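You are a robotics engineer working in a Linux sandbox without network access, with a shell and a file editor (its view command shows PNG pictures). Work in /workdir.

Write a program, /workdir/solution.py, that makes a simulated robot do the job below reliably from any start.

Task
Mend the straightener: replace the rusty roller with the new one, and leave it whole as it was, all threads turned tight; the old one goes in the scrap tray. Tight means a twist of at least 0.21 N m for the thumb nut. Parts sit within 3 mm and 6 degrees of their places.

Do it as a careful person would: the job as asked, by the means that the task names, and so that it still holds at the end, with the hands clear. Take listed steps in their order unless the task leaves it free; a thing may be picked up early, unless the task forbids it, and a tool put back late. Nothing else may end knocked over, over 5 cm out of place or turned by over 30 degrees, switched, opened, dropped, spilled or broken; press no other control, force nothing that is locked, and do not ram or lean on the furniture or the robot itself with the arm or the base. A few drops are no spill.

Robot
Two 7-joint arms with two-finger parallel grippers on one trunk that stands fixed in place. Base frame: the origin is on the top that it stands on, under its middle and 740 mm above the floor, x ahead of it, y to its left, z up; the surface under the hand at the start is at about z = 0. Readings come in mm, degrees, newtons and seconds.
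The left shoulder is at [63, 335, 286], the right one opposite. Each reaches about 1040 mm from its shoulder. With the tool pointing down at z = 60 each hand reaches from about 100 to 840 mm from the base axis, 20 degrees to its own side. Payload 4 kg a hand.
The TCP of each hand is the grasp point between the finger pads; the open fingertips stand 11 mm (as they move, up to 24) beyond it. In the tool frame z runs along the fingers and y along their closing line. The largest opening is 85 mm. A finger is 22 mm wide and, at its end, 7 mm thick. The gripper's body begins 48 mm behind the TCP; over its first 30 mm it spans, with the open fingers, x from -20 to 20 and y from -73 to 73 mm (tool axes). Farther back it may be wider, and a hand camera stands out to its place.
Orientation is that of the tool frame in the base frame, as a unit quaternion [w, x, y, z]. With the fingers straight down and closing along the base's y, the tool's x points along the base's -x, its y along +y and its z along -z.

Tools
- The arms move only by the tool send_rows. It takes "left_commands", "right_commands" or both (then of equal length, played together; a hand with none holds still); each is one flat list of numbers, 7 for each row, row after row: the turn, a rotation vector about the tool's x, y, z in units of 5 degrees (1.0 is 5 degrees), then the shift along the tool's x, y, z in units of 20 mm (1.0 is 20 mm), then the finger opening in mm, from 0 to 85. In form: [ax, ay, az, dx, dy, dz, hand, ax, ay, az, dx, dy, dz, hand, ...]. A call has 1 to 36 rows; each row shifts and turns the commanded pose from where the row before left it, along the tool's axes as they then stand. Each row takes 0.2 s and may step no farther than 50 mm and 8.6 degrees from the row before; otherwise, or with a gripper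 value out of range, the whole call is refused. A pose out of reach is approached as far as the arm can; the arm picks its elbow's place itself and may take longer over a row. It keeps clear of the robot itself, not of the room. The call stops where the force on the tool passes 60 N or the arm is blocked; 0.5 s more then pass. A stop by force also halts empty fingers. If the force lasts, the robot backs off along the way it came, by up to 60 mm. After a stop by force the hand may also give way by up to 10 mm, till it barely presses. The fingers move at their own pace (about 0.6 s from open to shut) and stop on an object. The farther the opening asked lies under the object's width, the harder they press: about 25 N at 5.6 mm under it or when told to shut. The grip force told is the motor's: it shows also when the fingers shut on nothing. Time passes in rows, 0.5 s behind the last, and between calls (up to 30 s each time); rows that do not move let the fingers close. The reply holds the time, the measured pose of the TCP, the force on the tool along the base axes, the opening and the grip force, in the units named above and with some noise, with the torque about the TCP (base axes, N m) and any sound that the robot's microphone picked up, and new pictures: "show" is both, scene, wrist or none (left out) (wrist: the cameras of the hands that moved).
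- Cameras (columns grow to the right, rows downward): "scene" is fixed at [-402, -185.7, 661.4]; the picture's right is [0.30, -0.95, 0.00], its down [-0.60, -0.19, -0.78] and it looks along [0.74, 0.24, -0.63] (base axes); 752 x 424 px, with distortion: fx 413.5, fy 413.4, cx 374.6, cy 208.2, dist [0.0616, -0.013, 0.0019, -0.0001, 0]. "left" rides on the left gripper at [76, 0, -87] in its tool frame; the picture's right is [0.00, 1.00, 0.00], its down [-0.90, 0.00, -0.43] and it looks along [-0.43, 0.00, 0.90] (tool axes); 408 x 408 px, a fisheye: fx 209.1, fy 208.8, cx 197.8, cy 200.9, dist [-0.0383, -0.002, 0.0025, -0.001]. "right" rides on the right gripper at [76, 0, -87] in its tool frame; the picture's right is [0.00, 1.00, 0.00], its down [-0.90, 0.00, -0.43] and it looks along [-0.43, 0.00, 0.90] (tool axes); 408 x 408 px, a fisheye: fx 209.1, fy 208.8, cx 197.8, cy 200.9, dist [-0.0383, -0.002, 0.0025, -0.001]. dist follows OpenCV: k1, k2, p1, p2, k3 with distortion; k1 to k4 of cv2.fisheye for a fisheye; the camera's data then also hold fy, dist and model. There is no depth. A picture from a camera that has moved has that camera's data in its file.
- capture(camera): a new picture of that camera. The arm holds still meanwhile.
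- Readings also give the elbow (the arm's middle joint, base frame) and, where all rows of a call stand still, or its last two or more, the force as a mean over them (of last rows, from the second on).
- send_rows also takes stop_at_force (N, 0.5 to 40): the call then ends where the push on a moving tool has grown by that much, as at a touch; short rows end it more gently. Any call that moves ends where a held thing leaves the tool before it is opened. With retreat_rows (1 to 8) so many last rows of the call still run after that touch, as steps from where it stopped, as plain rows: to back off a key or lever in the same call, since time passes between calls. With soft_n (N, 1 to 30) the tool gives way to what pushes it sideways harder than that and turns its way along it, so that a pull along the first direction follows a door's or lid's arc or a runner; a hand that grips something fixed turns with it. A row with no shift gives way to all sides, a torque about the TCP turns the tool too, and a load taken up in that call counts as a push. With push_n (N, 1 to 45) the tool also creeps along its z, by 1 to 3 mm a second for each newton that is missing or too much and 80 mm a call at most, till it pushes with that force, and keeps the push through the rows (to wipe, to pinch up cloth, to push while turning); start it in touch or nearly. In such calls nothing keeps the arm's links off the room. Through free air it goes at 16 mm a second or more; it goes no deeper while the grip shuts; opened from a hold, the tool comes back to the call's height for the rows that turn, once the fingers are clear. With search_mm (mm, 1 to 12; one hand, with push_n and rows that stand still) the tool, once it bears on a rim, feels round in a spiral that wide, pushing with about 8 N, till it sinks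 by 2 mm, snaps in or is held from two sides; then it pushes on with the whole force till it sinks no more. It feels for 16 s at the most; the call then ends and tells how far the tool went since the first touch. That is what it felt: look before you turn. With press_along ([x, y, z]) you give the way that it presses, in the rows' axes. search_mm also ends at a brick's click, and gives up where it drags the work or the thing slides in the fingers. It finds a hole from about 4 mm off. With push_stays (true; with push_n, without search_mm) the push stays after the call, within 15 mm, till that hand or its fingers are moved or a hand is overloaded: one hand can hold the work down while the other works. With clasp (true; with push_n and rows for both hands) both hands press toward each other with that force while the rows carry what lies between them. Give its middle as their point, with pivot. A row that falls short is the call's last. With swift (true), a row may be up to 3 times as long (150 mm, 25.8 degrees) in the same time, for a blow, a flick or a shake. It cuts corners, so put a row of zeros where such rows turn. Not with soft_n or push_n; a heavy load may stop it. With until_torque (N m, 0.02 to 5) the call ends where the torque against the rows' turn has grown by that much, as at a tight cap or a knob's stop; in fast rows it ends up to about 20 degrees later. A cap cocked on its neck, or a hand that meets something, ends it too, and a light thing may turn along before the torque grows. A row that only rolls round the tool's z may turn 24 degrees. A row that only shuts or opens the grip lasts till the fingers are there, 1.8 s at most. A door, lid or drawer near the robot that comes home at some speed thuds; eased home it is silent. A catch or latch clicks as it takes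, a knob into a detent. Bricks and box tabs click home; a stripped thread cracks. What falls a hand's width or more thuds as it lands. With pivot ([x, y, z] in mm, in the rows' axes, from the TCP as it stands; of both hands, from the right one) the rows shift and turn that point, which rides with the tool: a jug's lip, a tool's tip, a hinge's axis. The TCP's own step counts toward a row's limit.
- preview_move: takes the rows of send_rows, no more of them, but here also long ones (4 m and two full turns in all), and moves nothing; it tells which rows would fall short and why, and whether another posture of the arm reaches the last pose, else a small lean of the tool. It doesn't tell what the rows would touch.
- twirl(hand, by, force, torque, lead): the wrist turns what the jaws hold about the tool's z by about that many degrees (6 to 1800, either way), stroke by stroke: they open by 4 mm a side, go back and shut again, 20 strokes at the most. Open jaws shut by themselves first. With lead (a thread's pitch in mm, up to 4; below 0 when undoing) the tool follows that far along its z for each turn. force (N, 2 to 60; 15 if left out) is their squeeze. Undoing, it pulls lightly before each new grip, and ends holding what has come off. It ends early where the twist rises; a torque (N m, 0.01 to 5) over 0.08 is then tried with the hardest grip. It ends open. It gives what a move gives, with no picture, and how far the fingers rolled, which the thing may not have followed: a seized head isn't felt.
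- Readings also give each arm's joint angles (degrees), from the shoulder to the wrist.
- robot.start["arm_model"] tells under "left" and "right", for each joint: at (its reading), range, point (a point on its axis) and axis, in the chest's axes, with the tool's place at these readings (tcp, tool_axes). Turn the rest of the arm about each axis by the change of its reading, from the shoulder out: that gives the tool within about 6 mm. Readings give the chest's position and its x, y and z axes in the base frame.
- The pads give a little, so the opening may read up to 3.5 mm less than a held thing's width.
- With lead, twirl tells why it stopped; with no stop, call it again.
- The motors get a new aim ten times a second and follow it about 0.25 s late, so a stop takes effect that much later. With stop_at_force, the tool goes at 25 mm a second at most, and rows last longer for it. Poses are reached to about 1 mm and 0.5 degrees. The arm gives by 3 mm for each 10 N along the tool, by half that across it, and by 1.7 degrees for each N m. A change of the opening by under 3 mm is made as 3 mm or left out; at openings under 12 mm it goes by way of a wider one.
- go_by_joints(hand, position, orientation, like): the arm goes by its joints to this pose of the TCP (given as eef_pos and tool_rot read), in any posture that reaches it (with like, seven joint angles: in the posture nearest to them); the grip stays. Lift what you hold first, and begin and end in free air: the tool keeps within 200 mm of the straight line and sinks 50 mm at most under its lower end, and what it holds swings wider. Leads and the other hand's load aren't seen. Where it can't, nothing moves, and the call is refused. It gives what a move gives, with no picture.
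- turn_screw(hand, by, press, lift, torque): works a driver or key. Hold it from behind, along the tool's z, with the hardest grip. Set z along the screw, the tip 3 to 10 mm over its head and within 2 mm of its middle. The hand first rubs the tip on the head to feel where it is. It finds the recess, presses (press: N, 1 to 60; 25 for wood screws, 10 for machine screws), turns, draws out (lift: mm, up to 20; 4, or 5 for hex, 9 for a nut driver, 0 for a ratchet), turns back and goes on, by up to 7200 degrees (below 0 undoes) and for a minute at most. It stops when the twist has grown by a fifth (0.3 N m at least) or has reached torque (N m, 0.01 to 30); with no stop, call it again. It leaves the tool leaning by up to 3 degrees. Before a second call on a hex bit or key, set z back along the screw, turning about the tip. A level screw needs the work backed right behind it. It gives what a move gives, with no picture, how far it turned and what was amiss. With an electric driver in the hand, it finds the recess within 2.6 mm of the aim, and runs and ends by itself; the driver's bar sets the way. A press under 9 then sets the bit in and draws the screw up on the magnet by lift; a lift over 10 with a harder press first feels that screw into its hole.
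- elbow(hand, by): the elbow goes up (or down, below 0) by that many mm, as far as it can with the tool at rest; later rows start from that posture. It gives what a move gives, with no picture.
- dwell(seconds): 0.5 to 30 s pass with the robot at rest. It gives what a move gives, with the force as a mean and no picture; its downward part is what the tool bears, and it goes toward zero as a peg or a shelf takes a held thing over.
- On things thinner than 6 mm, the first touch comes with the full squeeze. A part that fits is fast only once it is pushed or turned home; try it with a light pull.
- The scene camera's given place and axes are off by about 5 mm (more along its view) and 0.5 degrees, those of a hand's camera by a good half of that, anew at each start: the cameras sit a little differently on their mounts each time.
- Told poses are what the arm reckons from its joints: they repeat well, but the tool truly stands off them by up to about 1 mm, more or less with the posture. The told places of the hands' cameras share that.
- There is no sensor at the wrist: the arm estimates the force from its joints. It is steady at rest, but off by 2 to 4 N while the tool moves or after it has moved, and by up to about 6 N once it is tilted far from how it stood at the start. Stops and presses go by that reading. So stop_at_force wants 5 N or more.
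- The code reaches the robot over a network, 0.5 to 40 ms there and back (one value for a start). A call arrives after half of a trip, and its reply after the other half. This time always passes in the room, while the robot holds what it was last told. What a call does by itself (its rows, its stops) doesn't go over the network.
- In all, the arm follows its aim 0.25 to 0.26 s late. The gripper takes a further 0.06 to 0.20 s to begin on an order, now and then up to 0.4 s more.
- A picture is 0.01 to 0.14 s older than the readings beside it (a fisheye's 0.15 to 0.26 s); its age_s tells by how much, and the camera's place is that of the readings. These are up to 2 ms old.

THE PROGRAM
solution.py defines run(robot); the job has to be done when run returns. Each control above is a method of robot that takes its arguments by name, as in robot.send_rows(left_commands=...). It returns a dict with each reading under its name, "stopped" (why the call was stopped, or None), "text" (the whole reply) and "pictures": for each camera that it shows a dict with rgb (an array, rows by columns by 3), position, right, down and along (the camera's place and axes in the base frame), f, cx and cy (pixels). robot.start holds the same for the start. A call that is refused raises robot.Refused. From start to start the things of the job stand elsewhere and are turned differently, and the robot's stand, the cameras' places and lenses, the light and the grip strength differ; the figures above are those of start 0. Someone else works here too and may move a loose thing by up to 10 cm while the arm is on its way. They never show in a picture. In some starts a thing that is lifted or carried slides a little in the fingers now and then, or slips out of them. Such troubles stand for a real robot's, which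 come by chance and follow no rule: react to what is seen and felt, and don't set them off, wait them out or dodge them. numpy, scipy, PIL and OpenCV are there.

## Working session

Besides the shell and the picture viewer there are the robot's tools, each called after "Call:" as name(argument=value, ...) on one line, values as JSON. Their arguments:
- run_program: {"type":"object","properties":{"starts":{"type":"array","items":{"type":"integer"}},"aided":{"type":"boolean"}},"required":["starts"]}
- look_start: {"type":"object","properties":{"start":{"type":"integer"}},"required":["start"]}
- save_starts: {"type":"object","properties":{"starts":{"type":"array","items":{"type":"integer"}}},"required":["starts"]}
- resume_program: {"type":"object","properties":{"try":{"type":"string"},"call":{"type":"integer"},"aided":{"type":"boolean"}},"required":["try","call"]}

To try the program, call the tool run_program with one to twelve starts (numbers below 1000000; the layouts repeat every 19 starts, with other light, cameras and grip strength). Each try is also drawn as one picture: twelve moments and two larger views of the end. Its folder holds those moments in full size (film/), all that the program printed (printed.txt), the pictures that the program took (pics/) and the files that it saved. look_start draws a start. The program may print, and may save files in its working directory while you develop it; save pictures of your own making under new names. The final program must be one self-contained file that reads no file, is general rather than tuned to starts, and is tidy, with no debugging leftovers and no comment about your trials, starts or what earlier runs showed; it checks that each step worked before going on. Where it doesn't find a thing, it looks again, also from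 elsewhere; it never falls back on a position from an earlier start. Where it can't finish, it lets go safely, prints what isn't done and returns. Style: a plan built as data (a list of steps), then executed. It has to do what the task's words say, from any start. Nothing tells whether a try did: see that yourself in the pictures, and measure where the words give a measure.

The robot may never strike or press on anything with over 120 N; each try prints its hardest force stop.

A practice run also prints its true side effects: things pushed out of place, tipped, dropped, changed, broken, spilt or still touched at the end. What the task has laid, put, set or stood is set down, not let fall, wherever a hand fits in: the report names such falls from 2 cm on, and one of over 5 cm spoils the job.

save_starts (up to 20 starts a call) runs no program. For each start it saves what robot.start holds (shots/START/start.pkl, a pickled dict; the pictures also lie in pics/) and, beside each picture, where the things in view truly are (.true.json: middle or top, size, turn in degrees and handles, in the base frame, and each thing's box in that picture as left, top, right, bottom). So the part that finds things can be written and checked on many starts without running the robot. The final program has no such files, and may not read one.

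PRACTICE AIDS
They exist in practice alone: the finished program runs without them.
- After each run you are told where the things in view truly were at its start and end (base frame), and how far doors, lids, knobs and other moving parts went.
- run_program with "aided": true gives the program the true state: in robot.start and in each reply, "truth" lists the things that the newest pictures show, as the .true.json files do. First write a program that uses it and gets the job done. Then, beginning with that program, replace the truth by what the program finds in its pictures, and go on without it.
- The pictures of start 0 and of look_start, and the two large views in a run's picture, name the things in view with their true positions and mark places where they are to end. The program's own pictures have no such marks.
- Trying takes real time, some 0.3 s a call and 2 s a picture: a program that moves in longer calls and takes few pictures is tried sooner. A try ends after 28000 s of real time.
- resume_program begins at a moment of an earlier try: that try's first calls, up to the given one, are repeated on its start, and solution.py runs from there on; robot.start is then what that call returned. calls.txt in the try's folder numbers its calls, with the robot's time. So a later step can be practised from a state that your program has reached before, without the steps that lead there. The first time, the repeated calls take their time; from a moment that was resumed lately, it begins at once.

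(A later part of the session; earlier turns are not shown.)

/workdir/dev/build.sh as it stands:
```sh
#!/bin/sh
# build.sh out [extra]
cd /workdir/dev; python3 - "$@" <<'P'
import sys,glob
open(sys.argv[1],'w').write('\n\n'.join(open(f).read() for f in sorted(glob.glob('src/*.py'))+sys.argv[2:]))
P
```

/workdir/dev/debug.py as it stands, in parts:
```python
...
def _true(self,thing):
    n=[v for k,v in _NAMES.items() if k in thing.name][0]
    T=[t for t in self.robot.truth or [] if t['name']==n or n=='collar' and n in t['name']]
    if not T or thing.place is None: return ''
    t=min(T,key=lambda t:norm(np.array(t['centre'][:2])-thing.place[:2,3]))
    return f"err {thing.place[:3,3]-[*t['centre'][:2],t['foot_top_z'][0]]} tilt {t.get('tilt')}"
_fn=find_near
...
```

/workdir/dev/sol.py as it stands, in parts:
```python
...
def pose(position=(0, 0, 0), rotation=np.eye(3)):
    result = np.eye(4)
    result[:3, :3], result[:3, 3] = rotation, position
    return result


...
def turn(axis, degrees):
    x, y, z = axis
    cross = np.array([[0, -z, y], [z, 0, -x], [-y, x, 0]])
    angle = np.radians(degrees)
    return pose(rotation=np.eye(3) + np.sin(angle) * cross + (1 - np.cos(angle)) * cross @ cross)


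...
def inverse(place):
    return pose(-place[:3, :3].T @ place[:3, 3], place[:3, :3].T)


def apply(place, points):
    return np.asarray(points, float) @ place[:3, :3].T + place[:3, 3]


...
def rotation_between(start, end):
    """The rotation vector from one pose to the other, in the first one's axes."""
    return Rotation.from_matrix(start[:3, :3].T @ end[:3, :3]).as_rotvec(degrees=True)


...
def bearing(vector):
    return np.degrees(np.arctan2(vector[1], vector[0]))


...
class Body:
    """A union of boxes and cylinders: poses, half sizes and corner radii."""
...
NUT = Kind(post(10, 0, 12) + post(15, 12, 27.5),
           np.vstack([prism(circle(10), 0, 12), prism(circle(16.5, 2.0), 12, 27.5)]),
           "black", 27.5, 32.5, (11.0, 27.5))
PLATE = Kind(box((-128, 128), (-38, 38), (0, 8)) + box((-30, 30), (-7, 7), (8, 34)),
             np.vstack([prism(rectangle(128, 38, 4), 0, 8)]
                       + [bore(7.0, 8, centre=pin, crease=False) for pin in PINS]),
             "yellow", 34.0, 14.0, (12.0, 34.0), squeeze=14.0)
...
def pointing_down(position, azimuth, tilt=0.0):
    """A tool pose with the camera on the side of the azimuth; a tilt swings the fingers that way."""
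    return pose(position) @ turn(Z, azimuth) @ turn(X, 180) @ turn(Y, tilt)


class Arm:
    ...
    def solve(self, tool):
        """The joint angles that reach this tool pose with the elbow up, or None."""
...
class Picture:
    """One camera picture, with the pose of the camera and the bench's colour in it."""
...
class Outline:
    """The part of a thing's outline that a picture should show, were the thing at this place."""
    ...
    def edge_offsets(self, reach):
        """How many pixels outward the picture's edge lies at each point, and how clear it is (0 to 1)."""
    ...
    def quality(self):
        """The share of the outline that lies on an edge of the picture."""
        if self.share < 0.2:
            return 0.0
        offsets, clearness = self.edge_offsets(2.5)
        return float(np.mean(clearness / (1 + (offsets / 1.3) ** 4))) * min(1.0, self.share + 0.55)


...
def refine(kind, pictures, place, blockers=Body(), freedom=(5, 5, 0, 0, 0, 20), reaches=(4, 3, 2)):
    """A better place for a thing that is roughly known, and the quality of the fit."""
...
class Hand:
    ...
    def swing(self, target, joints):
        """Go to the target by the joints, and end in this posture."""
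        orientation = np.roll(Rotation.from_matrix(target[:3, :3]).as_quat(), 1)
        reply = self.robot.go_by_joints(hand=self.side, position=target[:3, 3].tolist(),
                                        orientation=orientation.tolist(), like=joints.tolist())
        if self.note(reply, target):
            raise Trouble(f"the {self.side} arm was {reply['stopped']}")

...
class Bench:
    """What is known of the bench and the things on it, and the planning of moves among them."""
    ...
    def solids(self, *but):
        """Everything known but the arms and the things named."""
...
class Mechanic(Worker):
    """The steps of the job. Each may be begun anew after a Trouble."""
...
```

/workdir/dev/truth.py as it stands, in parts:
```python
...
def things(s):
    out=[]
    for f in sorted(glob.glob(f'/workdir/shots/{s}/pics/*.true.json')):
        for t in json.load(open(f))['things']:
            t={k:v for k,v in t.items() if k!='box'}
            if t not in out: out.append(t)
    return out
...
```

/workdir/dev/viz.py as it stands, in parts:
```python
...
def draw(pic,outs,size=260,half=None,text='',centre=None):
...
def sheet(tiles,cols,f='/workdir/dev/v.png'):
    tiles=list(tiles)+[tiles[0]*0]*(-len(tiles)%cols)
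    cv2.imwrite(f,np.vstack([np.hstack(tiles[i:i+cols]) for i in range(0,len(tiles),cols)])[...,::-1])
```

Call:
run_program(starts=[2,13,4,16], aided=true)

```text
start 2: the program ran to its end; ended at 144 s after 70 calls; force stops 0; side effects: none; picture: runs/010_start2/film.png
truly, at the start (base frame, mm): roller middle [332.0, -43.0, 30.0], turned -87.0 degrees; roller middle [336.0, -117.0, 30.0], turned -87.0 degrees; roller middle [339.0, -191.0, 30.0], turned -87.0 degrees; roller middle [355.0, -301.0, 10.0], turned 136.0 degrees; roller middle [293.0, -156.0, 30.0], turned -87.0 degrees; bridge plate middle [314.0, -118.0, 71.0], turned -87.0 degrees; black washer middle [286.0, -7.0, 65.0], turned -87.0 degrees; black washer middle [297.0, -231.0, 65.0], turned -87.0 degrees; thumb nut middle [286.0, -7.0, 81.0], turned -87.0 degrees; thumb nut middle [297.0, -231.0, 83.0], turned 127.0 degrees; rusty roller middle [290.0, -82.0, 30.0], turned -87.0 degrees; scrap top [311.0, 226.0, -1.0], turned -85.0 degrees; leaflet middle [615.0, -184.0, 127.0], turned -77.0 degrees; scrap tray middle [311.0, 226.0, 12.0], turned -85.0 degrees
truly, at the end (base frame, mm): roller middle [336.0, -117.0, 30.0], turned -87.0 degrees; bronze collar middle [336.0, -117.0, 49.0], turned -87.0 degrees; roller middle [339.0, -191.0, 30.0], turned -87.0 degrees; bronze collar middle [339.0, -191.0, 49.0], turned -87.0 degrees; roller middle [415.0, -184.0, 10.0], turned -179.0 degrees; roller middle [293.0, -156.0, 30.0], turned -87.0 degrees; bridge plate middle [314.0, -118.0, 71.0], turned -87.0 degrees; black washer middle [286.0, -7.0, 65.0], turned -87.0 degrees; black washer middle [297.0, -231.0, 65.0], turned -87.0 degrees; thumb nut middle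 [286.0, -7.0, 81.0], turned -87.0 degrees; thumb nut middle [297.0, -231.0, 83.0], turned 127.0 degrees; rusty roller middle [290.0, -82.0, 30.0], turned -87.0 degrees; scrap top [311.0, 226.0, -1.0], turned -85.0 degrees; leaflet middle [615.0, -184.0, 127.0], turned -77.0 degrees; scrap tray middle [311.0, 226.0, 12.0], turned -85.0 degrees
oved [ 0.09 -1.67  0.  ] sure 0.78
    sight second nut True [ 298.86 -231.24   67.1 ] err [ 1.86 -0.24 -1.9 ] tilt 0
  #48 110.3 l go go<travel [297.6, -230.2, 142.0] [0.2, 1.0, 2.1] 0.06 46.4 [67, 48, 0, 63, 0, 69, 100] 
  shot 15 left run<run<<module><_run_code
    near black moved [-1.9   0.56  0.  ] sure 0.86
    sight second nut True [ 296.96 -230.69   67.1 ] err [-0.04  0.31 -1.9 ] tilt 0
[(0, 0, 0), (15, -15, 0), (15, 15, 0), (35, 0, 0), (50, -15, 0), (50, 15, 0), (65, -30, 0), (65, 30, 0), (80, -45, 0), (80, 45, 0)]
  #51 113.2 l se set_opening<take [297.5, -230.3, 141.9] [0.1, 1.0, 2.2] 0.05 54.4 [67, 48, 0, 63, 0, 69, 100] 
  #52 119.4 l go go<travel [356.0, -295.6, 124.2] [2.0, 0.9, 0.8] 0.18 54.4 [65, 64, 1, 32, -1, 84, -4] 
  #53 120.3 l se move<go [355.0, -295.8, 87.2] [1.1, 1.0, 1.4] 0.19 54.4 [65, 66, 1, 35, -1, 79, -4] 
  shot 16 left approach<take<run<run
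    near steel moved [ 0.82 -5.73  0.  ] sure 0.84
    sight new roller True [ 356.35 -301.44   -5.4 ] err [ 1.35 -0.44 -0.4 ] tilt 0
  #56 122.1 l se move<grasp [356.5, -300.7, 87.5] [1.1, 0.3, 1.7] 0.2 54.4 [65, 67, 1, 33, -1, 80, -4] 
  #57 125.6 l se feel<grasp [356.5, -301.4, 25.5] [1.8, -0.4, 2.6] 0.16 54.4 [65, 71, 1, 36, -1, 73, -4] 
    short -0.32
  #58 126.7 l se set_opening<grasp [356.7, -301.4, 25.8] [1.7, 0.4, 3.1] 0.14 38.8 [65, 70, 1, 36, -1, 73, -4] 
  shot 17 left measure_grip<take<run<run
    near steel moved [-0.07 -0.5   0.  ] sure 0.66
  #61 130.9 l se take<run [356.6, -301.2, 88.8] [2.0, 2.3, -0.1] -0.13 38.8 [65, 67, 1, 32, -1, 81, -4] 
  #62 132.2 l se move<go [356.4, -301.3, 125.7] [2.0, 0.4, -0.7] -0.18 38.8 [65, 66, 1, 28, -1, 86, -4] 
  #63 134.7 l go go<travel [416.1, -183.7, 124.8] [1.7, 0.0, 0.0] 0.01 38.8 [55, 52, 0, 59, 0, 69, -40] 
  #64 135.6 l se move<go [416.4, -183.8, 87.8] [1.6, -0.5, 0.2] 0.17 38.8 [55, 54, 0, 61, 0, 64, -40] 
  shot 18 left hover<set_down<run<run
  #67 141.1 l se feel<set_down [416.1, -184.0, 26.1] [0.8, -0.2, -0.3] 0.05 38.8 [55, 59, 0, 64, 0, 58, -40] {'stopped': "stopped in row 19 (left hand): the force on the tool changed by as much as was asked; the commanded pose now lies on the row's line, as far along as the tool got"}
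    short 0.30
  #68 143.0 l se release<set_down [415.7, -183.7, 88.4] [1.9, -0.6, 2.3] -0.1 54.0 [55, 54, 0, 61, 0, 64, -40] 
  shot 19 left release<set_down<run<run
    near steel moved [0.26 0.22 0.  ] sure 0.85
    sight new roller True [ 416.26 -183.78   -5.4 ] err [ 1.26  0.22 -0.4 ] tilt 0
cpu 16.8

start 13: the program ran to its end; ended at 104 s after 53 calls; force stops 0; side effects: none; picture: runs/010_start13/film.png
truly, at the start (base frame, mm): roller middle [202.0, -75.0, 28.0], turned -101.0 degrees; roller middle [188.0, -148.0, 28.0], turned -101.0 degrees; roller middle [174.0, -220.0, 28.0], turned -101.0 degrees; roller middle [246.0, -214.0, 8.0], turned 102.0 degrees; roller middle [138.0, -176.0, 28.0], turned -101.0 degrees; bridge plate middle [166.0, -144.0, 70.0], turned -101.0 degrees; black washer middle [166.0, -29.0, 63.0], turned -101.0 degrees; black washer middle [124.0, -250.0, 63.0], turned -101.0 degrees; thumb nut middle [166.0, -29.0, 81.0], turned -137.0 degrees; thumb nut middle [124.0, -250.0, 80.0], turned -101.0 degrees; rusty roller middle [152.0, -103.0, 28.0], turned -101.0 degrees; scrap top [328.0, 166.0, -3.0], turned -67.0 degrees; leaflet middle [434.0, -276.0, 126.0], turned -114.0 degrees; scrap tray middle [328.0, 166.0, 11.0], turned -67.0 degrees
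truly, at the end (base frame, mm): roller middle [202.0, -75.0, 28.0], turned -101.0 degrees; roller middle [188.0, -148.0, 28.0], turned -101.0 degrees; roller middle [174.0, -220.0, 28.0], turned -101.0 degrees; roller middle [246.0, -214.0, 8.0], turned 102.0 degrees; roller middle [138.0, -176.0, 28.0], turned -101.0 degrees; bridge plate middle [166.0, -144.0, 70.0], turned -101.0 degrees; black washer middle [166.0, -29.0, 63.0], turned -101.0 degrees; thumb nut middle [166.0, -29.0, 81.0], turned -137.0 degrees; thumb nut middle [124.0, -250.0, 80.0], turned -101.0 degrees; rusty roller middle [152.0, -103.0, 28.0], turned -101.0 degrees; scrap top [328.0, 166.0, -3.0], turned -67.0 degrees; leaflet middle [434.0, -276.0, 126.0], turned -114.0 degrees
ved [ 2.65 -1.59  0.  ] sure 0.79
    sight first nut True [166.26 -31.62  66.2 ] err [ 0.26 -2.62 -0.8 ] tilt 0
  #39 94.0 l go go<travel [164.9, -29.7, 141.0] [-1.4, -0.5, -1.1] 0.24 46.4 [74, 22, 0, 114, 0, 44, -100] 
  shot 12 left run<run<<module><_run_code
    near black moved [0.96 2.66 0.  ] sure 0.77
    sight first nut True [167.22 -28.96  66.2 ] err [ 1.22  0.04 -0.8 ] tilt 0
   REFUSED go_by_joints it found no way there; nothing moved
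   REFUSED go_by_joints it found no way there; nothing moved
   REFUSED go_by_joints it found no way there; nothing moved
  #42 96.0 l se move<go [165.1, -29.9, 153.8] [-0.5, -0.9, 0.0] 0.16 46.4 [74, 20, 0, 113, 0, 46, -100] 
   REFUSED go_by_joints it found no way there; nothing moved
  #43 96.9 l se move<go [165.2, -29.8, 194.2] [-1.3, -0.4, -1.8] 0.22 46.4 [74, 17, 0, 110, 0, 54, -100] 
   REFUSED go_by_joints it found no way there; nothing moved
  #44 98.0 l se move<go [165.5, -30.2, 254.1] [-1.6, 0.2, -0.8] 0.25 46.4 [74, 12, 0, 103, 0, 65, -100] 
   REFUSED go_by_joints it found no way there; nothing moved
  #45 99.2 l se move<go [165.3, -30.0, 333.8] [0.2, -0.4, -1.0] 0.07 46.4 [73, 9, 0, 92, 0, 79, -100] 
  #46 102.3 l go go<travel [124.2, -250.7, 332.7] [-0.7, -0.7, -0.1] 0.21 46.4 [84, 40, 2, 43, -1, 97, -149] 
  #47 103.7 l se move<go [124.9, -250.4, 255.2] [-1.4, 0.0, 0.4] 0.23 46.4 [84, 40, 2, 57, -1, 83, -149] {'left hand out of reach, approached as far as the arm can': 'row 3 (row 3: the arm would meet the other arm; short by 5.0 mm and 0.0 degrees)'}
Traceback (most recent call last):
  File "solution.py", line 1372, in run
    try: _run(_Spy(robot))
         ~~~~^^^^^^^^^^^^^
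  File "solution.py", line 1305, in run
    m.travel(h,pointing_down(nut.seat[:3,3]+75*Z,a)); m.sight(nut,m.look(h))
    ~~~~~~~~^^^^^^^^^^^^^^^^^^^^^^^^^^^^^^^^^^^^^^^^
  File "solution.py", line 1057, in travel
    if not (other.parked and self.go(hand, target)):
                             ~~~~~~~^^^^^^^^^^^^^^
  File "solution.py", line 1048, in go
    hand.move(target)
    ~~~~~~~~~^^^^^^^^
  File "solution.py", line 780, in move
    self.follow(straight_line(self.aim, target, 30, 8))
    ~~~~~~~~~~~^^^^^^^^^^^^^^^^^^^^^^^^^^^^^^^^^^^^^^^^
  File "solution.py", line 771, in follow
    stopped = self.note(self.robot.send_rows(**commands, **limits), aim)
  File "solution.py", line 758, in note
    raise Trouble(f"the {self.side} arm fell short of its aim")
<run_path>.Trouble: the left arm fell short of its aim

cpu 18.8

start 4: the program ran to its end; ended at 136 s after 67 calls; force stops 0; side effects: none; picture: runs/010_start4/film.png
truly, at the start (base frame, mm): roller middle [272.0, 133.0, 25.0], turned -103.0 degrees; roller middle [256.0, 61.0, 25.0], turned -103.0 degrees; roller middle [239.0, -11.0, 25.0], turned -103.0 degrees; roller middle [98.0, -1.0, 5.0], turned 74.0 degrees; roller middle [204.0, 35.0, 25.0], turned -103.0 degrees; bridge plate middle [234.0, 66.0, 67.0], turned -103.0 degrees; black washer middle [238.0, 180.0, 61.0], turned -103.0 degrees; black washer middle [187.0, -38.0, 61.0], turned -103.0 degrees; thumb nut middle [238.0, 180.0, 77.0], turned 60.0 degrees; thumb nut middle [187.0, -38.0, 77.0], turned -103.0 degrees; rusty roller middle [221.0, 107.0, 25.0], turned -103.0 degrees; scrap top [367.0, 325.0, -6.0], turned -89.0 degrees; leaflet middle [496.0, -35.0, 123.0], turned -93.0 degrees; scrap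 tray middle [367.0, 325.0, 8.0], turned -89.0 degrees
truly, at the end (base frame, mm): roller middle [118.0, 42.0, 5.0], turned 60.0 degrees; roller middle [204.0, 35.0, 25.0], turned -103.0 degrees; bridge plate middle [234.0, 66.0, 67.0], turned -103.0 degrees; black washer middle [238.0, 180.0, 61.0], turned -103.0 degrees; black washer middle [187.0, -38.0, 61.0], turned -103.0 degrees; thumb nut middle [238.0, 180.0, 77.0], turned 60.0 degrees; thumb nut middle [187.0, -38.0, 77.0], turned -103.0 degrees; scrap top [367.0, 325.0, -6.0], turned -89.0 degrees; leaflet middle [496.0, -35.0, 123.0], turned -93.0 degrees; scrap tray middle [367.0, 325.0, 8.0], turned -89.0 degrees
6, -1, 124, 0, 40, 100] 
  shot 13 right run<run<<module><_run_code
    near black moved [-3.  1.  0.] sure 0.82
    sight second nut True [184.98 -36.87  63.7 ] err [-2.02  1.13  0.7 ] tilt 0
  #45 102.2 r go go<travel [188.1, -38.1, 138.5] [-1.6, 0.3, -1.2] 0.06 46.4 [65, 16, -1, 124, 0, 40, 0] 
  shot 14 right run<run<<module><_run_code
    near black moved [3.75 1.52 0.  ] sure 0.79
    sight second nut True [188.73 -35.35  63.7 ] err [1.73 2.65 0.7 ] tilt 0
  #48 109.1 r go go<travel [188.2, -38.3, 138.7] [-1.2, -0.3, -0.8] -0.11 46.4 [68, 16, 2, 124, -1, 40, -98] 
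  shot 15 right run<run<<module><_run_code
    near black moved [ 0.39 -3.7   0.  ] sure 0.77
    sight second nut True [189.12 -39.05  63.7 ] err [ 2.12 -1.05  0.7 ] tilt 0
[(15, -15, 0), (15, 15, 0), (50, -15, 0), (50, 15, 0)]
  #51 111.9 r se set_opening<take [188.2, -38.3, 138.7] [-1.1, -0.5, -0.9] -0.06 54.4 [68, 16, 2, 124, -1, 40, -99] 
  #52 115.3 r go go<travel [116.6, -0.1, 84.5] [-0.6, -0.2, 1.5] -0.08 54.4 [66, 28, -1, 122, -22, 37, -50] 
  shot 16 right approach<take<run<run
    near steel moved [ 0.85 -0.9   0.  ] sure 0.71
    sight new roller True [98.26 -1.16 -8.8 ] err [ 0.26 -0.16  1.2 ] tilt 0
  #55 117.0 r se move<grasp [117.5, -1.0, 84.6] [-0.3, -0.1, 1.2] -0.08 54.4 [66, 28, -1, 122, -22, 37, -50] 
  #56 120.6 r se feel<grasp [101.3, -1.4, 25.4] [-1.1, -0.7, -0.2] -0.07 54.4 [66, 37, -5, 125, -26, 25, -47] 
    short 0.79
  #57 121.5 r se set_opening<grasp [101.4, -1.3, 25.3] [-1.0, -0.2, 0.0] 0.0 38.7 [66, 37, -5, 125, -26, 25, -47] 
  shot 17 right measure_grip<take<run<run
    near steel moved [ 1.33 -0.87  0.  ] sure 0.68
  #60 125.7 r se take<run [117.7, -1.2, 85.6] [-0.2, 0.0, -3.1] -0.17 38.7 [66, 28, -2, 122, -22, 37, -50] 
  #61 127.4 r go go<travel [137.3, 36.3, 85.3] [-1.0, 0.2, -2.7] -0.03 38.7 [66, 30, 0, 118, -24, 37, -62] 
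  shot 18 right hover<set_down<run<run
  #64 132.6 r se feel<set_down [121.6, 41.1, 25.1] [-1.8, 0.1, -3.6] -0.03 38.7 [65, 38, -4, 120, -29, 26, -58] {'stopped': "stopped in row 19 (right hand): the force on the tool changed by as much as was asked; the commanded pose now lies on the row's line, as far along as the tool got"}
    short -0.33
  #65 134.6 r se release<set_down [137.2, 35.4, 85.6] [-1.8, -0.2, -0.2] -0.07 54.4 [66, 30, 0, 118, -25, 37, -62] 
  shot 19 right release<set_down<run<run
    near steel moved [-0.78  1.35  0.  ] sure 0.66
    sight new roller True [119.22  41.35  -8.8 ] err [ 1.22 -0.65  1.2 ] tilt 0
cpu 16.3

start 16: the program ran to its end; ended at 103 s after 50 calls; force stops 0; side effects: none; picture: runs/010_start16/film.png
truly, at the start (base frame, mm): roller middle [181.0, 24.0, 32.0], turned -39.0 degrees; roller middle [239.0, -22.0, 32.0], turned -39.0 degrees; roller middle [296.0, -68.0, 32.0], turned -39.0 degrees; roller middle [104.0, -119.0, 12.0], turned 179.0 degrees; roller middle [240.0, -79.0, 32.0], turned -39.0 degrees; bridge plate middle [225.0, -39.0, 74.0], turned -39.0 degrees; black washer middle [124.0, 14.0, 67.0], turned -39.0 degrees; black washer middle [299.0, -126.0, 67.0], turned -39.0 degrees; thumb nut middle [124.0, 14.0, 84.0], turned -37.0 degrees; thumb nut middle [299.0, -126.0, 83.0], turned -39.0 degrees; rusty roller middle [182.0, -33.0, 32.0], turned -39.0 degrees; scrap top [24.0, 189.0, 1.0], turned -40.0 degrees; leaflet middle [424.0, 106.0, 129.0], turned -57.0 degrees
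truly, at the end (base frame, mm): roller middle [104.0, -119.0, 12.0], turned 179.0 degrees; roller middle [240.0, -79.0, 32.0], turned -39.0 degrees; bridge plate middle [225.0, -39.0, 74.0], turned -39.0 degrees; black washer middle [124.0, 14.0, 67.0], turned -39.0 degrees; black washer middle [299.0, -126.0, 67.0], turned -39.0 degrees; thumb nut middle [124.0, 14.0, 84.0], turned -37.0 degrees; thumb nut middle [299.0, -126.0, 83.0], turned -39.0 degrees; rusty roller middle [182.0, -33.0, 32.0], turned -39.0 degrees; scrap top [24.0, 189.0, 1.0], turned -40.0 degrees; leaflet middle [424.0, 106.0, 129.0], turned -57.0 degrees; scrap tray middle [24.0, 189.0, 14.0], turned -40.0 degrees
-2.4, -0.5, -1.5] 0.0 0.0 [64, 25, -3, 108, 2, 48, -8] 
    frame [224.89 -39.21  -2.7 ] -39.0611068035387 err [-0.11 -0.21 -0.2 ] tilt 0 {'left': (array([ 2.47,  0.44, -4.55]), array([ 0.02, -0.07, -0.1 ]))} [np.float64(85.0), np.float64(200.0), np.float64(85.0), np.float64(200.0)]
  #32 74.2 l se set_opening<run [227.1, -43.4, 144.6] [-2.4, -0.5, -1.6] 0.0 46.4 [64, 25, -3, 108, 2, 48, -8] 
  #33 76.8 l go go<travel [123.6, 14.2, 144.9] [1.5, -1.0, 0.0] 0.05 46.4 [80, 16, 1, 123, 0, 41, -45] 
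  shot 10 left run<run<<module><_run_code
    near black moved [ 0.83 -1.92  0.  ] sure 0.72
    sight first nut True [124.89  12.37  69.8 ] err [ 0.89 -1.63 -1.2 ] tilt 0
  #36 80.8 l go go<travel [124.1, 14.1, 144.5] [1.0, 0.4, -0.9] 0.13 46.4 [79, 16, 0, 123, 0, 41, -87] 
  shot 11 left run<run<<module><_run_code
    near black moved [0.69 1.65 0.  ] sure 0.69
    sight first nut True [125.58  14.02  69.8 ] err [ 1.58  0.02 -1.2 ] tilt 0
  #39 84.7 l go go<travel [124.2, 14.2, 144.8] [1.1, -0.6, -0.8] 0.02 46.4 [79, 16, 0, 123, 0, 41, -129] 
  shot 12 left run<run<<module><_run_code
    near black moved [-0.81  0.77  0.  ] sure 0.74
    sight first nut True [124.77  14.79  69.8 ] err [ 0.77  0.79 -1.2 ] tilt 0
  #42 88.2 l go go<travel [297.4, -126.9, 144.3] [-0.9, 0.1, 0.6] 0.13 46.4 [62, 36, -1, 86, 0, 57, -100] 
  shot 13 left run<run<<module><_run_code
    near black moved [2.57 1.48 0.  ] sure 0.80
    sight second nut True [ 300.56 -125.39   69.8 ] err [1.56 0.61 0.8 ] tilt 0
  #45 95.1 l go go<travel [297.7, -126.7, 145.0] [0.8, -0.7, 0.5] 0.06 46.4 [62, 37, -2, 86, 1, 58, -1] 
  shot 14 left run<run<<module><_run_code
    near black moved [-1.42 -3.01  0.  ] sure 0.78
    sight second nut True [ 299.14 -128.4    69.8 ] err [ 0.14 -2.4   0.8 ] tilt 0
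  #48 102.0 l go go<travel [297.7, -127.1, 144.2] [0.2, -0.6, -0.6] 0.03 46.4 [62, 36, 0, 86, 0, 57, 100] 
  shot 15 left run<run<<module><_run_code
    near black moved [-3.12  1.65  0.  ] sure 0.80
    sight second nut True [ 296.02 -126.74   69.8 ] err [-2.98 -0.74  0.8 ] tilt 0
[]
Traceback (most recent call last):
  File "solution.py", line 1372, in run
    try: _run(_Spy(robot))
         ~~~~^^^^^^^^^^^^^
  File "solution.py", line 1306, in run
    r=m.things['new roller']; H=m.bench.holds(r,r.place,ANY_TILT); print(sorted(H)); hand,grip=H[min(H)]
                                                                                                 ~~~^^^
ValueError: min() iterable argument is empty

cpu 16.7
```

```bash
cd /workdir; wc -l dev/src/*; cut -c1-200 runs/010_start13/printed.txt | head -50; grep -h frame runs/010*/printed.txt
```

```text
  178 dev/src/10_geometry.py
  141 dev/src/20_things.py
   62 dev/src/25_arm.py
  215 dev/src/30_vision.py
  108 dev/src/40_finding.py
   97 dev/src/50_hand.py
  182 dev/src/60_bench.py
  299 dev/src/70_job.py
 1282 total
  #1 0.7 l se move<overview [460.0, -0.0, 399.5] [-1.4, 0.0, -1.0] 0.17 85.3 [36, 30, -8, 49, 4, 101, 138] 
  #2 1.4 r se move<overview [369.4, -517.5, 400.1] [0.1, 0.1, 0.1] -0.23 85.3 [-7, 6, 28, 83, -3, 91, -145] 
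  shot 0 left overview<survey<run<run
  shot 1 right overview<survey<run<run
  shot 2 scene overview<survey<run<run
    large yellow [ 161.59 -144.48   55.5 ] 83.6 sure 0.71
  #8 12.0 r go go<park [316.9, -635.8, 499.8] [-0.4, -2.1, 0.3] -0.01 85.3 [-48, 6, 3, 65, 0, 98, 0] 
  #9 14.5 l go go<travel [161.1, -144.5, 396.1] [-1.1, -0.5, -1.1] 0.26 85.3 [78, 24, 0, 59, 0, 96, 135] 
  shot 3 left survey<run<run<<module>
  #12 20.8 l go go<travel [161.4, -144.5, 395.8] [-1.6, -0.6, 0.0] 0.23 85.3 [78, 24, 1, 59, 0, 97, 46] 
  shot 4 left survey<run<run<<module>
  shot 5 scene survey<run<run<<module>
    large yellow [ 168.86 -147.81   55.5 ] 79.4 sure 0.70
    large paper [ 432.89 -277.53   -8.15] -113.6 sure 0.83
    found leaflet [ 432.89 -277.53   -8.15] err [-1.11 -1.53 -1.15] tilt 0
    large red [327.13 161.31  -8.15] 113.5 sure 0.77
    found tray [327.13 161.31  -8.15] 
    found new roller [ 240.58 -210.26   -8.15] err [-5.42  3.74 -1.15] tilt 0
  #16 42.7 l go go<travel [169.3, -148.3, 161.8] [-1.2, -0.4, -1.1] 0.26 85.3 [75, 33, -3, 90, 2, 58, 119] 
  shot 6 left measure<run<run<<module>
  #19 49.0 l go go<travel [169.6, -148.1, 161.5] [-0.8, 0.7, -1.8] 0.2 85.3 [76, 32, -1, 90, 1, 57, 30] 
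  shot 7 left measure<run<run<<module>
  #22 53.7 l go go<travel [169.4, -148.4, 161.9] [-1.4, -1.1, 0.4] 0.12 85.3 [77, 32, 0, 90, 0, 57, -30] 
  shot 8 left measure<run<run<<module>
  #25 60.0 l go go<travel [169.4, -148.2, 162.0] [-0.7, -0.6, -1.1] 0.14 85.3 [78, 32, 1, 90, -1, 57, -119] 
  shot 9 left measure<run<run<<module>
  #28 62.3 l se set_opening<measure [169.4, -148.2, 161.9] [-0.8, -0.6, -1.2] 0.14 0.0 [78, 32, 1, 90, -1, 57, -119] 
  #29 68.9 l go go<travel [168.9, -148.2, 136.6] [-1.9, -0.3, -0.1] 0.18 0.0 [76, 34, -2, 92, 1, 54, -3] 
  #30 72.1 l se feel<measure [169.7, -147.9, 111.1] [-1.1, -1.0, -0.3] 0.21 0.0 [76, 37, -2, 94, 1, 50, -3] {'stopped': "stopped in row 13 (left hand): the force on the tool changed by as much as was 
    short 1.84
  #31 72.8 l se move<measure [169.3, -148.0, 141.4] [-1.3, -0.4, -1.8] 0.17 0.0 [76, 34, -2, 92, 1, 54, -3] 
    frame [ 166.61 -144.17   -6.3 ] -100.5111861623031 err [ 0.61 -0.17  0.2 ] tilt 0 {'left': (array([ 1.18,  2.55, -1.33]), array([-0.01,  0.31,  0.11]))} [np.float64(200.0), np.float64(60.0), np.fl
  #32 74.3 l se set_opening<run [169.5, -147.9, 140.8] [-1.3, -0.5, -1.7] 0.18 46.4 [76, 34, -2, 92, 1, 54, -3] 
  #33 80.3 l go go<travel [165.3, -30.1, 141.3] [-0.1, -0.8, -1.4] 0.17 46.4 [72, 22, -2, 114, 1, 44, 99] 
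  shot 10 left run<run<<module><_run_code
    near black moved [-1.81  0.01  0.  ] sure 0.81
    sight first nut True [163.61 -30.03  66.2 ] err [-2.39 -1.03 -0.8 ] tilt 0
  #36 87.1 l go go<travel [165.7, -29.7, 141.3] [-1.5, -0.6, -1.2] 0.18 46.4 [75, 22, 2, 114, -1, 44, 2] 
  shot 11 left run<run<<module><_run_code
    near black moved [ 2.65 -1.59  0.  ] sure 0.79
    sight first nut True [166.26 -31.62  66.2 ] err [ 0.26 -2.62 -0.8 ] tilt 0
  #39 94.0 l go go<travel [164.9, -29.7, 141.0] [-1.4, -0.5, -1.1] 0.24 46.4 [74, 22, 0, 114, 0, 44, -100] 
  shot 12 left run<run<<module><_run_code
    near black moved [0.96 2.66 0.  ] sure 0.77
    sight first nut True [167.22 -28.96  66.2 ] err [ 1.22  0.04 -0.8 ] tilt 0
   REFUSED go_by_joints it found no way there; nothing moved
   REFUSED go_by_joints it found no way there; nothing moved
   REFUSED go_by_joints it found no way there; nothing moved
  #42 96.0 l se move<go [165.1, -29.9, 153.8] [-0.5, -0.9, 0.0] 0.16 46.4 [74, 20, 0, 113, 0, 46, -100] 
   REFUSED go_by_joints it found no way there; nothing moved
    frame [ 166.61 -144.17   -6.3 ] -100.5111861623031 err [ 0.61 -0.17  0.2 ] tilt 0 {'left': (array([ 1.18,  2.55, -1.33]), array([-0.01,  0.31,  0.11]))} [np.float64(200.0), np.float64(60.0), np.float64(200.0), np.float64(0.0)]
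    frame [224.89 -39.21  -2.7 ] -39.0611068035387 err [-0.11 -0.21 -0.2 ] tilt 0 {'left': (array([ 2.47,  0.44, -4.55]), array([ 0.02, -0.07, -0.1 ]))} [np.float64(85.0), np.float64(200.0), np.float64(85.0), np.float64(200.0)]
    frame [ 314.86 -117.15   -5.4 ] -87.54368796295947 err [0.86 0.85 0.1 ] tilt 0 {'left': (array([-0.69, -2.7 ,  1.27]), array([ 0.04, -0.03,  0.  ]))} [np.float64(200.0), np.float64(200.0), np.float64(200.0), np.float64(200.0)]
    frame [234.1   66.53  -8.8 ] -102.72228300585168 err [0.1  0.53 0.7 ] tilt 0 {'right': (array([ 0.1 ,  1.7 , -5.66]), array([-0.4 , -0.22, -0.1 ]))} [np.float64(200.0), np.float64(200.0), np.float64(0.0), np.float64(200.0)]
```

View /workdir/runs/010_start13/film.png

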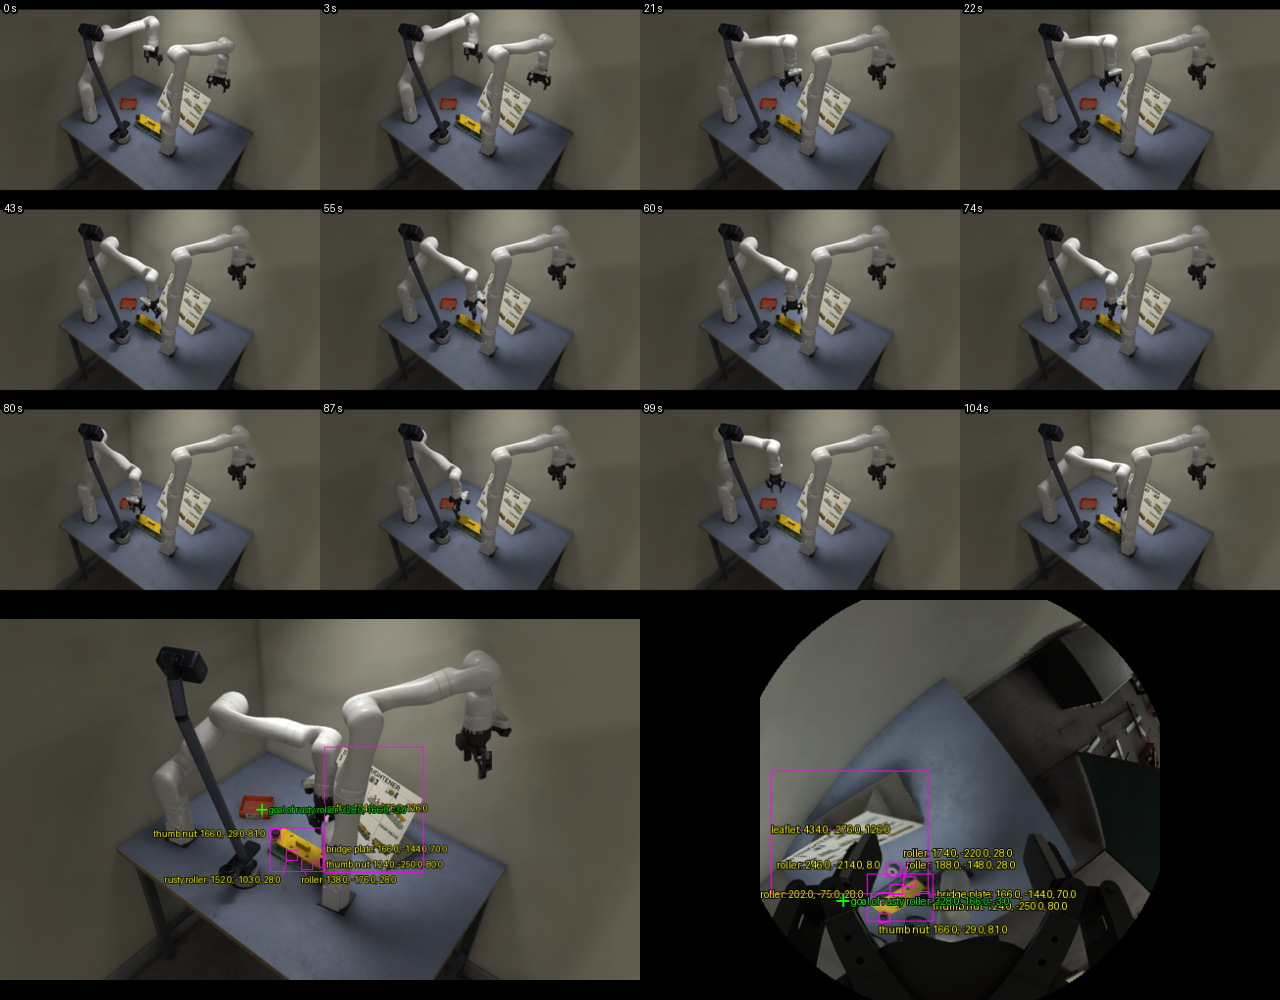

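```bash
cd /workdir/dev; cat > x2.py <<'E'
def run(robot):
    m=Mechanic(robot); L,R=m.hands; L.opening=46
    def prev(h,poses):
        rows=[];aim=h.aim
        for step in poses:
            rows += [*rotation_between(aim, step) / 5, *(inverse(aim) @ step)[:3, 3] / 20, h.opening]; aim=step
        return robot.preview_move(**{h.side+'_commands':np.round(rows,5).tolist()})['text']
    out=bearing(np.array([124,-250,0])-L.arm.foot)
    t=pointing_down((165,-130,140),out-120); L.swing(t,L.arm.solve(t))
    for az,r,z in((-50,400,500),(-50,600,300),(-100,520,330),(-128,520,330)):
        t=pointing_down(apply(turn(Z,az),(r,0,z))+R.arm.foot,az,10); R.swing(t,R.arm.solve(t))
        for tw in (-95,-110,-125,-140,-155,-170,-190,-210):
            print(az,tw,prev(L,[pointing_down((165,-130,140),out+tw),pointing_down((155,-211,100),out+tw),pointing_down((111.5,-265.6,100),out+tw)])[:260].replace('\n',' '))
E
./build.sh ../solution.py x2.py debug.py; cat > shots.py <<'E'
from sol import *; from viz import *; import pickle,glob,time,sys
np.set_printoptions(suppress=True,linewidth=200,precision=2)
def load(run,n,corr=None):
    d=pickle.load(open(f'/workdir/runs/{run}/shot{n:03d}.pkl','rb'))
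    p=Picture(d['data'],d['bench'],d['corr'] if corr is None else corr,Body(*d['robot'])); p.d=d; p.tag=d['tag']; p.n=n
    b=Bench([]); b.frame=d['frame']; b.outline=d['outline']; b.stacks=d['stacks']
    if b.frame is not None: b.level=b.frame[2,3]
    for k,(pl,lost,seated,seat) in d['things'].items(): t=b.things[k]; t.place,t.lost,t.seated,t.seat=pl,lost,seated,seat
    p.b=b; return p
def every(run): return [load(run,int(f[-7:-4])) for f in sorted(glob.glob(f'/workdir/runs/{run}/shot???.pkl'))]
E
cat > c1.py <<'E'
from shots import *
tiles=[]
for run in('010_start2','010_start4','010_start16','010_start13'):
    A=every(run); P=[p for p in A if p.tag.startswith('measure<')]; N=[p for p in A if p.tag.startswith('run<')]; b=N[0].b; C=N[0].d['corr']
    P=[load(run,p.n,C) for p in P]; pl=b.things['plate']
    for p in P:
        o=Outline(p,PLATE,pl.place,b.solids(pl)); off,cl=o.edge_offsets(2); q=o.points; hole=(np.abs(q[:,:2])<[127,37]).all(1); top=q[:,2]>4; end=np.abs(q[:,0])>127.9
        print(run,round(o.quality(),2),*[f'{n} {np.median(off[m]):.2f}±{np.std(off[m]):.2f}' for n,m in(('toplong',top&~hole&~end),('botlong',~top&~end),('topend',top&end),('botend',~top&end),('hole',hole)) if m.sum()>2])
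    tiles.append(draw(P[1],[Outline(P[1],PLATE,pl.place,b.solids(pl))],460))
    nut=b.things['first nut']; place=N[1].b.things['first nut'].place
    place,q=refine(NUT,N[:3],pose(nut.seat[:3,3],place[:3,:3]),b.solids(nut),(3,3,5,0,0,10),(5,4,3,2,2))
    print('nut',place[:3,3],q,[(t['centre'],t['foot_top_z']) for t in N[0].d['truth'] if t['name']=='thumb nut'])
    tiles+=[draw(p,[Outline(p,NUT,place,b.solids(nut))],460) for p in N[:3]]
sheet(tiles[:12],4)
E
python3 c1.py
```

```text
010_start2 0.97 toplong -0.23±0.12 botlong -0.37±0.52 topend -0.02±0.42 hole 0.10±0.16
010_start2 0.97 toplong -0.04±0.32 topend -0.19±0.36 hole 0.13±0.18
010_start2 0.95 toplong -0.28±0.29 botlong -0.49±0.51 topend -0.10±0.34 hole 0.23±0.14
010_start2 0.94 toplong -0.16±0.38 botlong -0.26±0.43 topend -0.25±0.67 hole 0.19±0.20
nut [286.95  -6.21  63.33] 0.833049863841377 [([286.0, -7.0, 81.0], [67.0, 95.0]), ([297.0, -231.0, 83.0], [69.0, 97.0])]
010_start4 0.96 toplong -0.28±0.21 botlong -0.12±0.30 topend -0.09±0.83 hole 0.30±0.20
010_start4 0.97 toplong 0.03±0.34 topend 0.16±0.49 hole 0.27±0.21
010_start4 0.95 toplong -0.00±0.36 botlong -0.05±0.45 topend 0.05±0.68 hole 0.26±0.31
010_start4 0.95 toplong -0.26±0.27 botlong -0.10±0.50 topend 0.09±0.78 hole 0.33±0.26
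nut [238.08 180.52  60.01] 0.8185923052145317 [([238.0, 180.0, 77.0], [64.0, 91.0]), ([187.0, -38.0, 77.0], [63.0, 91.0])]
010_start16 0.97 toplong -0.14±0.10 botlong -0.07±0.30 topend -0.04±0.07 hole 0.17±0.48
010_start16 0.95 toplong -0.26±0.28 botlong -0.17±0.42 topend -0.24±0.73 hole 0.07±0.23
010_start16 0.97 toplong -0.05±0.29 topend -0.27±0.53 hole 0.12±0.40
010_start16 0.93 toplong -0.22±0.24 botlong -0.68±0.58 topend -0.14±0.46 hole 0.31±0.20
nut [123.57  13.51  66.88] 0.7498005273856894 [([124.0, 14.0, 84.0], [71.0, 98.0]), ([299.0, -126.0, 83.0], [69.0, 97.0])]
010_start13 0.96 toplong -0.14±0.19 botlong -0.28±0.48 topend 0.01±0.67 hole 0.20±0.42
010_start13 0.96 toplong 0.06±0.40 topend -0.03±0.57 hole 0.09±0.38
010_start13 0.95 toplong -0.41±0.34 botlong -0.09±0.44 topend 0.05±0.75 hole 0.23±0.26
010_start13 0.97 toplong -0.31±0.48 botlong -0.17±0.28 topend -0.01±0.41 hole 0.14±0.27
nut [165.59 -29.8   62.8 ] 0.8514287143884178 [([166.0, -29.0, 81.0], [67.0, 95.0]), ([124.0, -250.0, 80.0], [66.0, 93.0])]
```

Call:
resume_program(try="010_start13", call=32)

```text
start 13: the program ran to its end; ended at 89 s after 37 calls; force stops 0; side effects: none; picture: runs/011_start13/film.png
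truly, at the start (base frame, mm): roller middle [202.0, -75.0, 28.0], turned -101.0 degrees; roller middle [188.0, -148.0, 28.0], turned -101.0 degrees; roller middle [174.0, -220.0, 28.0], turned -101.0 degrees; roller middle [246.0, -214.0, 8.0], turned 102.0 degrees; roller middle [138.0, -176.0, 28.0], turned -101.0 degrees; bridge plate middle [166.0, -144.0, 70.0], turned -101.0 degrees; black washer middle [166.0, -29.0, 63.0], turned -101.0 degrees; black washer middle [124.0, -250.0, 63.0], turned -101.0 degrees; thumb nut middle [166.0, -29.0, 81.0], turned -137.0 degrees; thumb nut middle [124.0, -250.0, 80.0], turned -101.0 degrees; rusty roller middle [152.0, -103.0, 28.0], turned -101.0 degrees; scrap top [328.0, 166.0, -3.0], turned -67.0 degrees; leaflet middle [434.0, -276.0, 126.0], turned -114.0 degrees; scrap tray middle [328.0, 166.0, 11.0], turned -67.0 degrees
truly, at the end (base frame, mm): roller middle [202.0, -75.0, 28.0], turned -101.0 degrees; roller middle [188.0, -148.0, 28.0], turned -101.0 degrees; roller middle [174.0, -220.0, 28.0], turned -101.0 degrees; roller middle [246.0, -214.0, 8.0], turned 102.0 degrees; roller middle [138.0, -176.0, 28.0], turned -101.0 degrees; bridge plate middle [166.0, -144.0, 70.0], turned -101.0 degrees; black washer middle [166.0, -29.0, 63.0], turned -101.0 degrees; black washer middle [124.0, -250.0, 63.0], turned -101.0 degrees; thumb nut middle [166.0, -29.0, 81.0], turned -137.0 degrees; thumb nut middle [124.0, -250.0, 80.0], turned -101.0 degrees; rusty roller middle [152.0, -103.0, 28.0], turned -101.0 degrees; scrap top [328.0, 166.0, -3.0], turned -67.0 degrees; leaflet middle [434.0, -276.0, 126.0], turned -114.0 degrees; scrap tray middle [328.0, 166.0, 11.0], turned -67.0 degrees
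0 -155 left hand would fall short: row 3 (row 3: the arm would meet the robot's body; short by 38.0 mm and 0.0 degrees; no clear posture reaches the last pose from here)
-100 -170 left hand would fall short: row 3 (row 3: the arm would meet the robot's body; short by 23.0 mm and 0.0 degrees; no clear posture reaches the last pose from here)
-100 -190 left hand would fall short: row 3 (row 3: the arm would meet the robot's body; short by 25.0 mm and 0.0 degrees; no clear posture reaches the last pose from here; it does with the tool turned by [-10.0, 11.0, 0.0] degrees about the base axes)
-100 -210 left hand would fall short: row 3 (row 3: the arm would meet the robot's body; short by 29.0 mm and 0.0 degrees; no clear posture reaches the last pose from here; it does with the tool turned by [-28.0, -11.0, 0.0] degrees about the base axes)
  #29 89.1 r go run<run [-260.2, -739.1, 330.3] [0.3, 0.8, 0.5] 0.12 85.3 [-127, 21, 2, 76, -1, 72, 1] 
-128 -95 left hand would fall short: row 3 (row 3: the arm would meet the other arm; short by 39.0 mm and 0.0 degrees; no clear posture reaches the last pose from here)
-128 -110 left hand would fall short: row 3 (row 3: the arm would meet the other arm; short by 38.0 mm and 0.0 degrees; no clear posture reaches the last pose from here)
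-128 -125 left hand would fall short: row 3 (row 3: the arm would meet the robot's body; short by 41.0 mm and 0.0 degrees; no clear posture reaches the last pose from here)
-128 -140 left hand would fall short: row 3 (row 3: the arm would meet the robot's body; short by 41.0 mm and 0.0 degrees; no clear posture reaches the last pose from here)
-128 -155 left hand would fall short: row 3 (row 3: the arm would meet the robot's body; short by 38.0 mm and 0.0 degrees; no clear posture reaches the last pose from here)
-128 -170 left hand would fall short: row 3 (row 3: the arm would meet the robot's body; short by 23.0 mm and 0.0 degrees; no clear posture reaches the last pose from here)
-128 -190 left hand would fall short: row 3 (row 3: the arm would meet the robot's body; short by 25.0 mm and 0.0 degrees; no clear posture reaches the last pose from here; it does with the tool turned by [-10.0, 11.0, 0.0] degrees about the base axes)
-128 -210 left hand would fall short: row 3 (row 3: the arm would meet the robot's body; short by 28.0 mm and 0.0 degrees; no clear posture reaches the last pose from here; it does with the tool turned by [-28.0, -11.0, 0.0] degrees about the base axes)
cpu 0.1
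```

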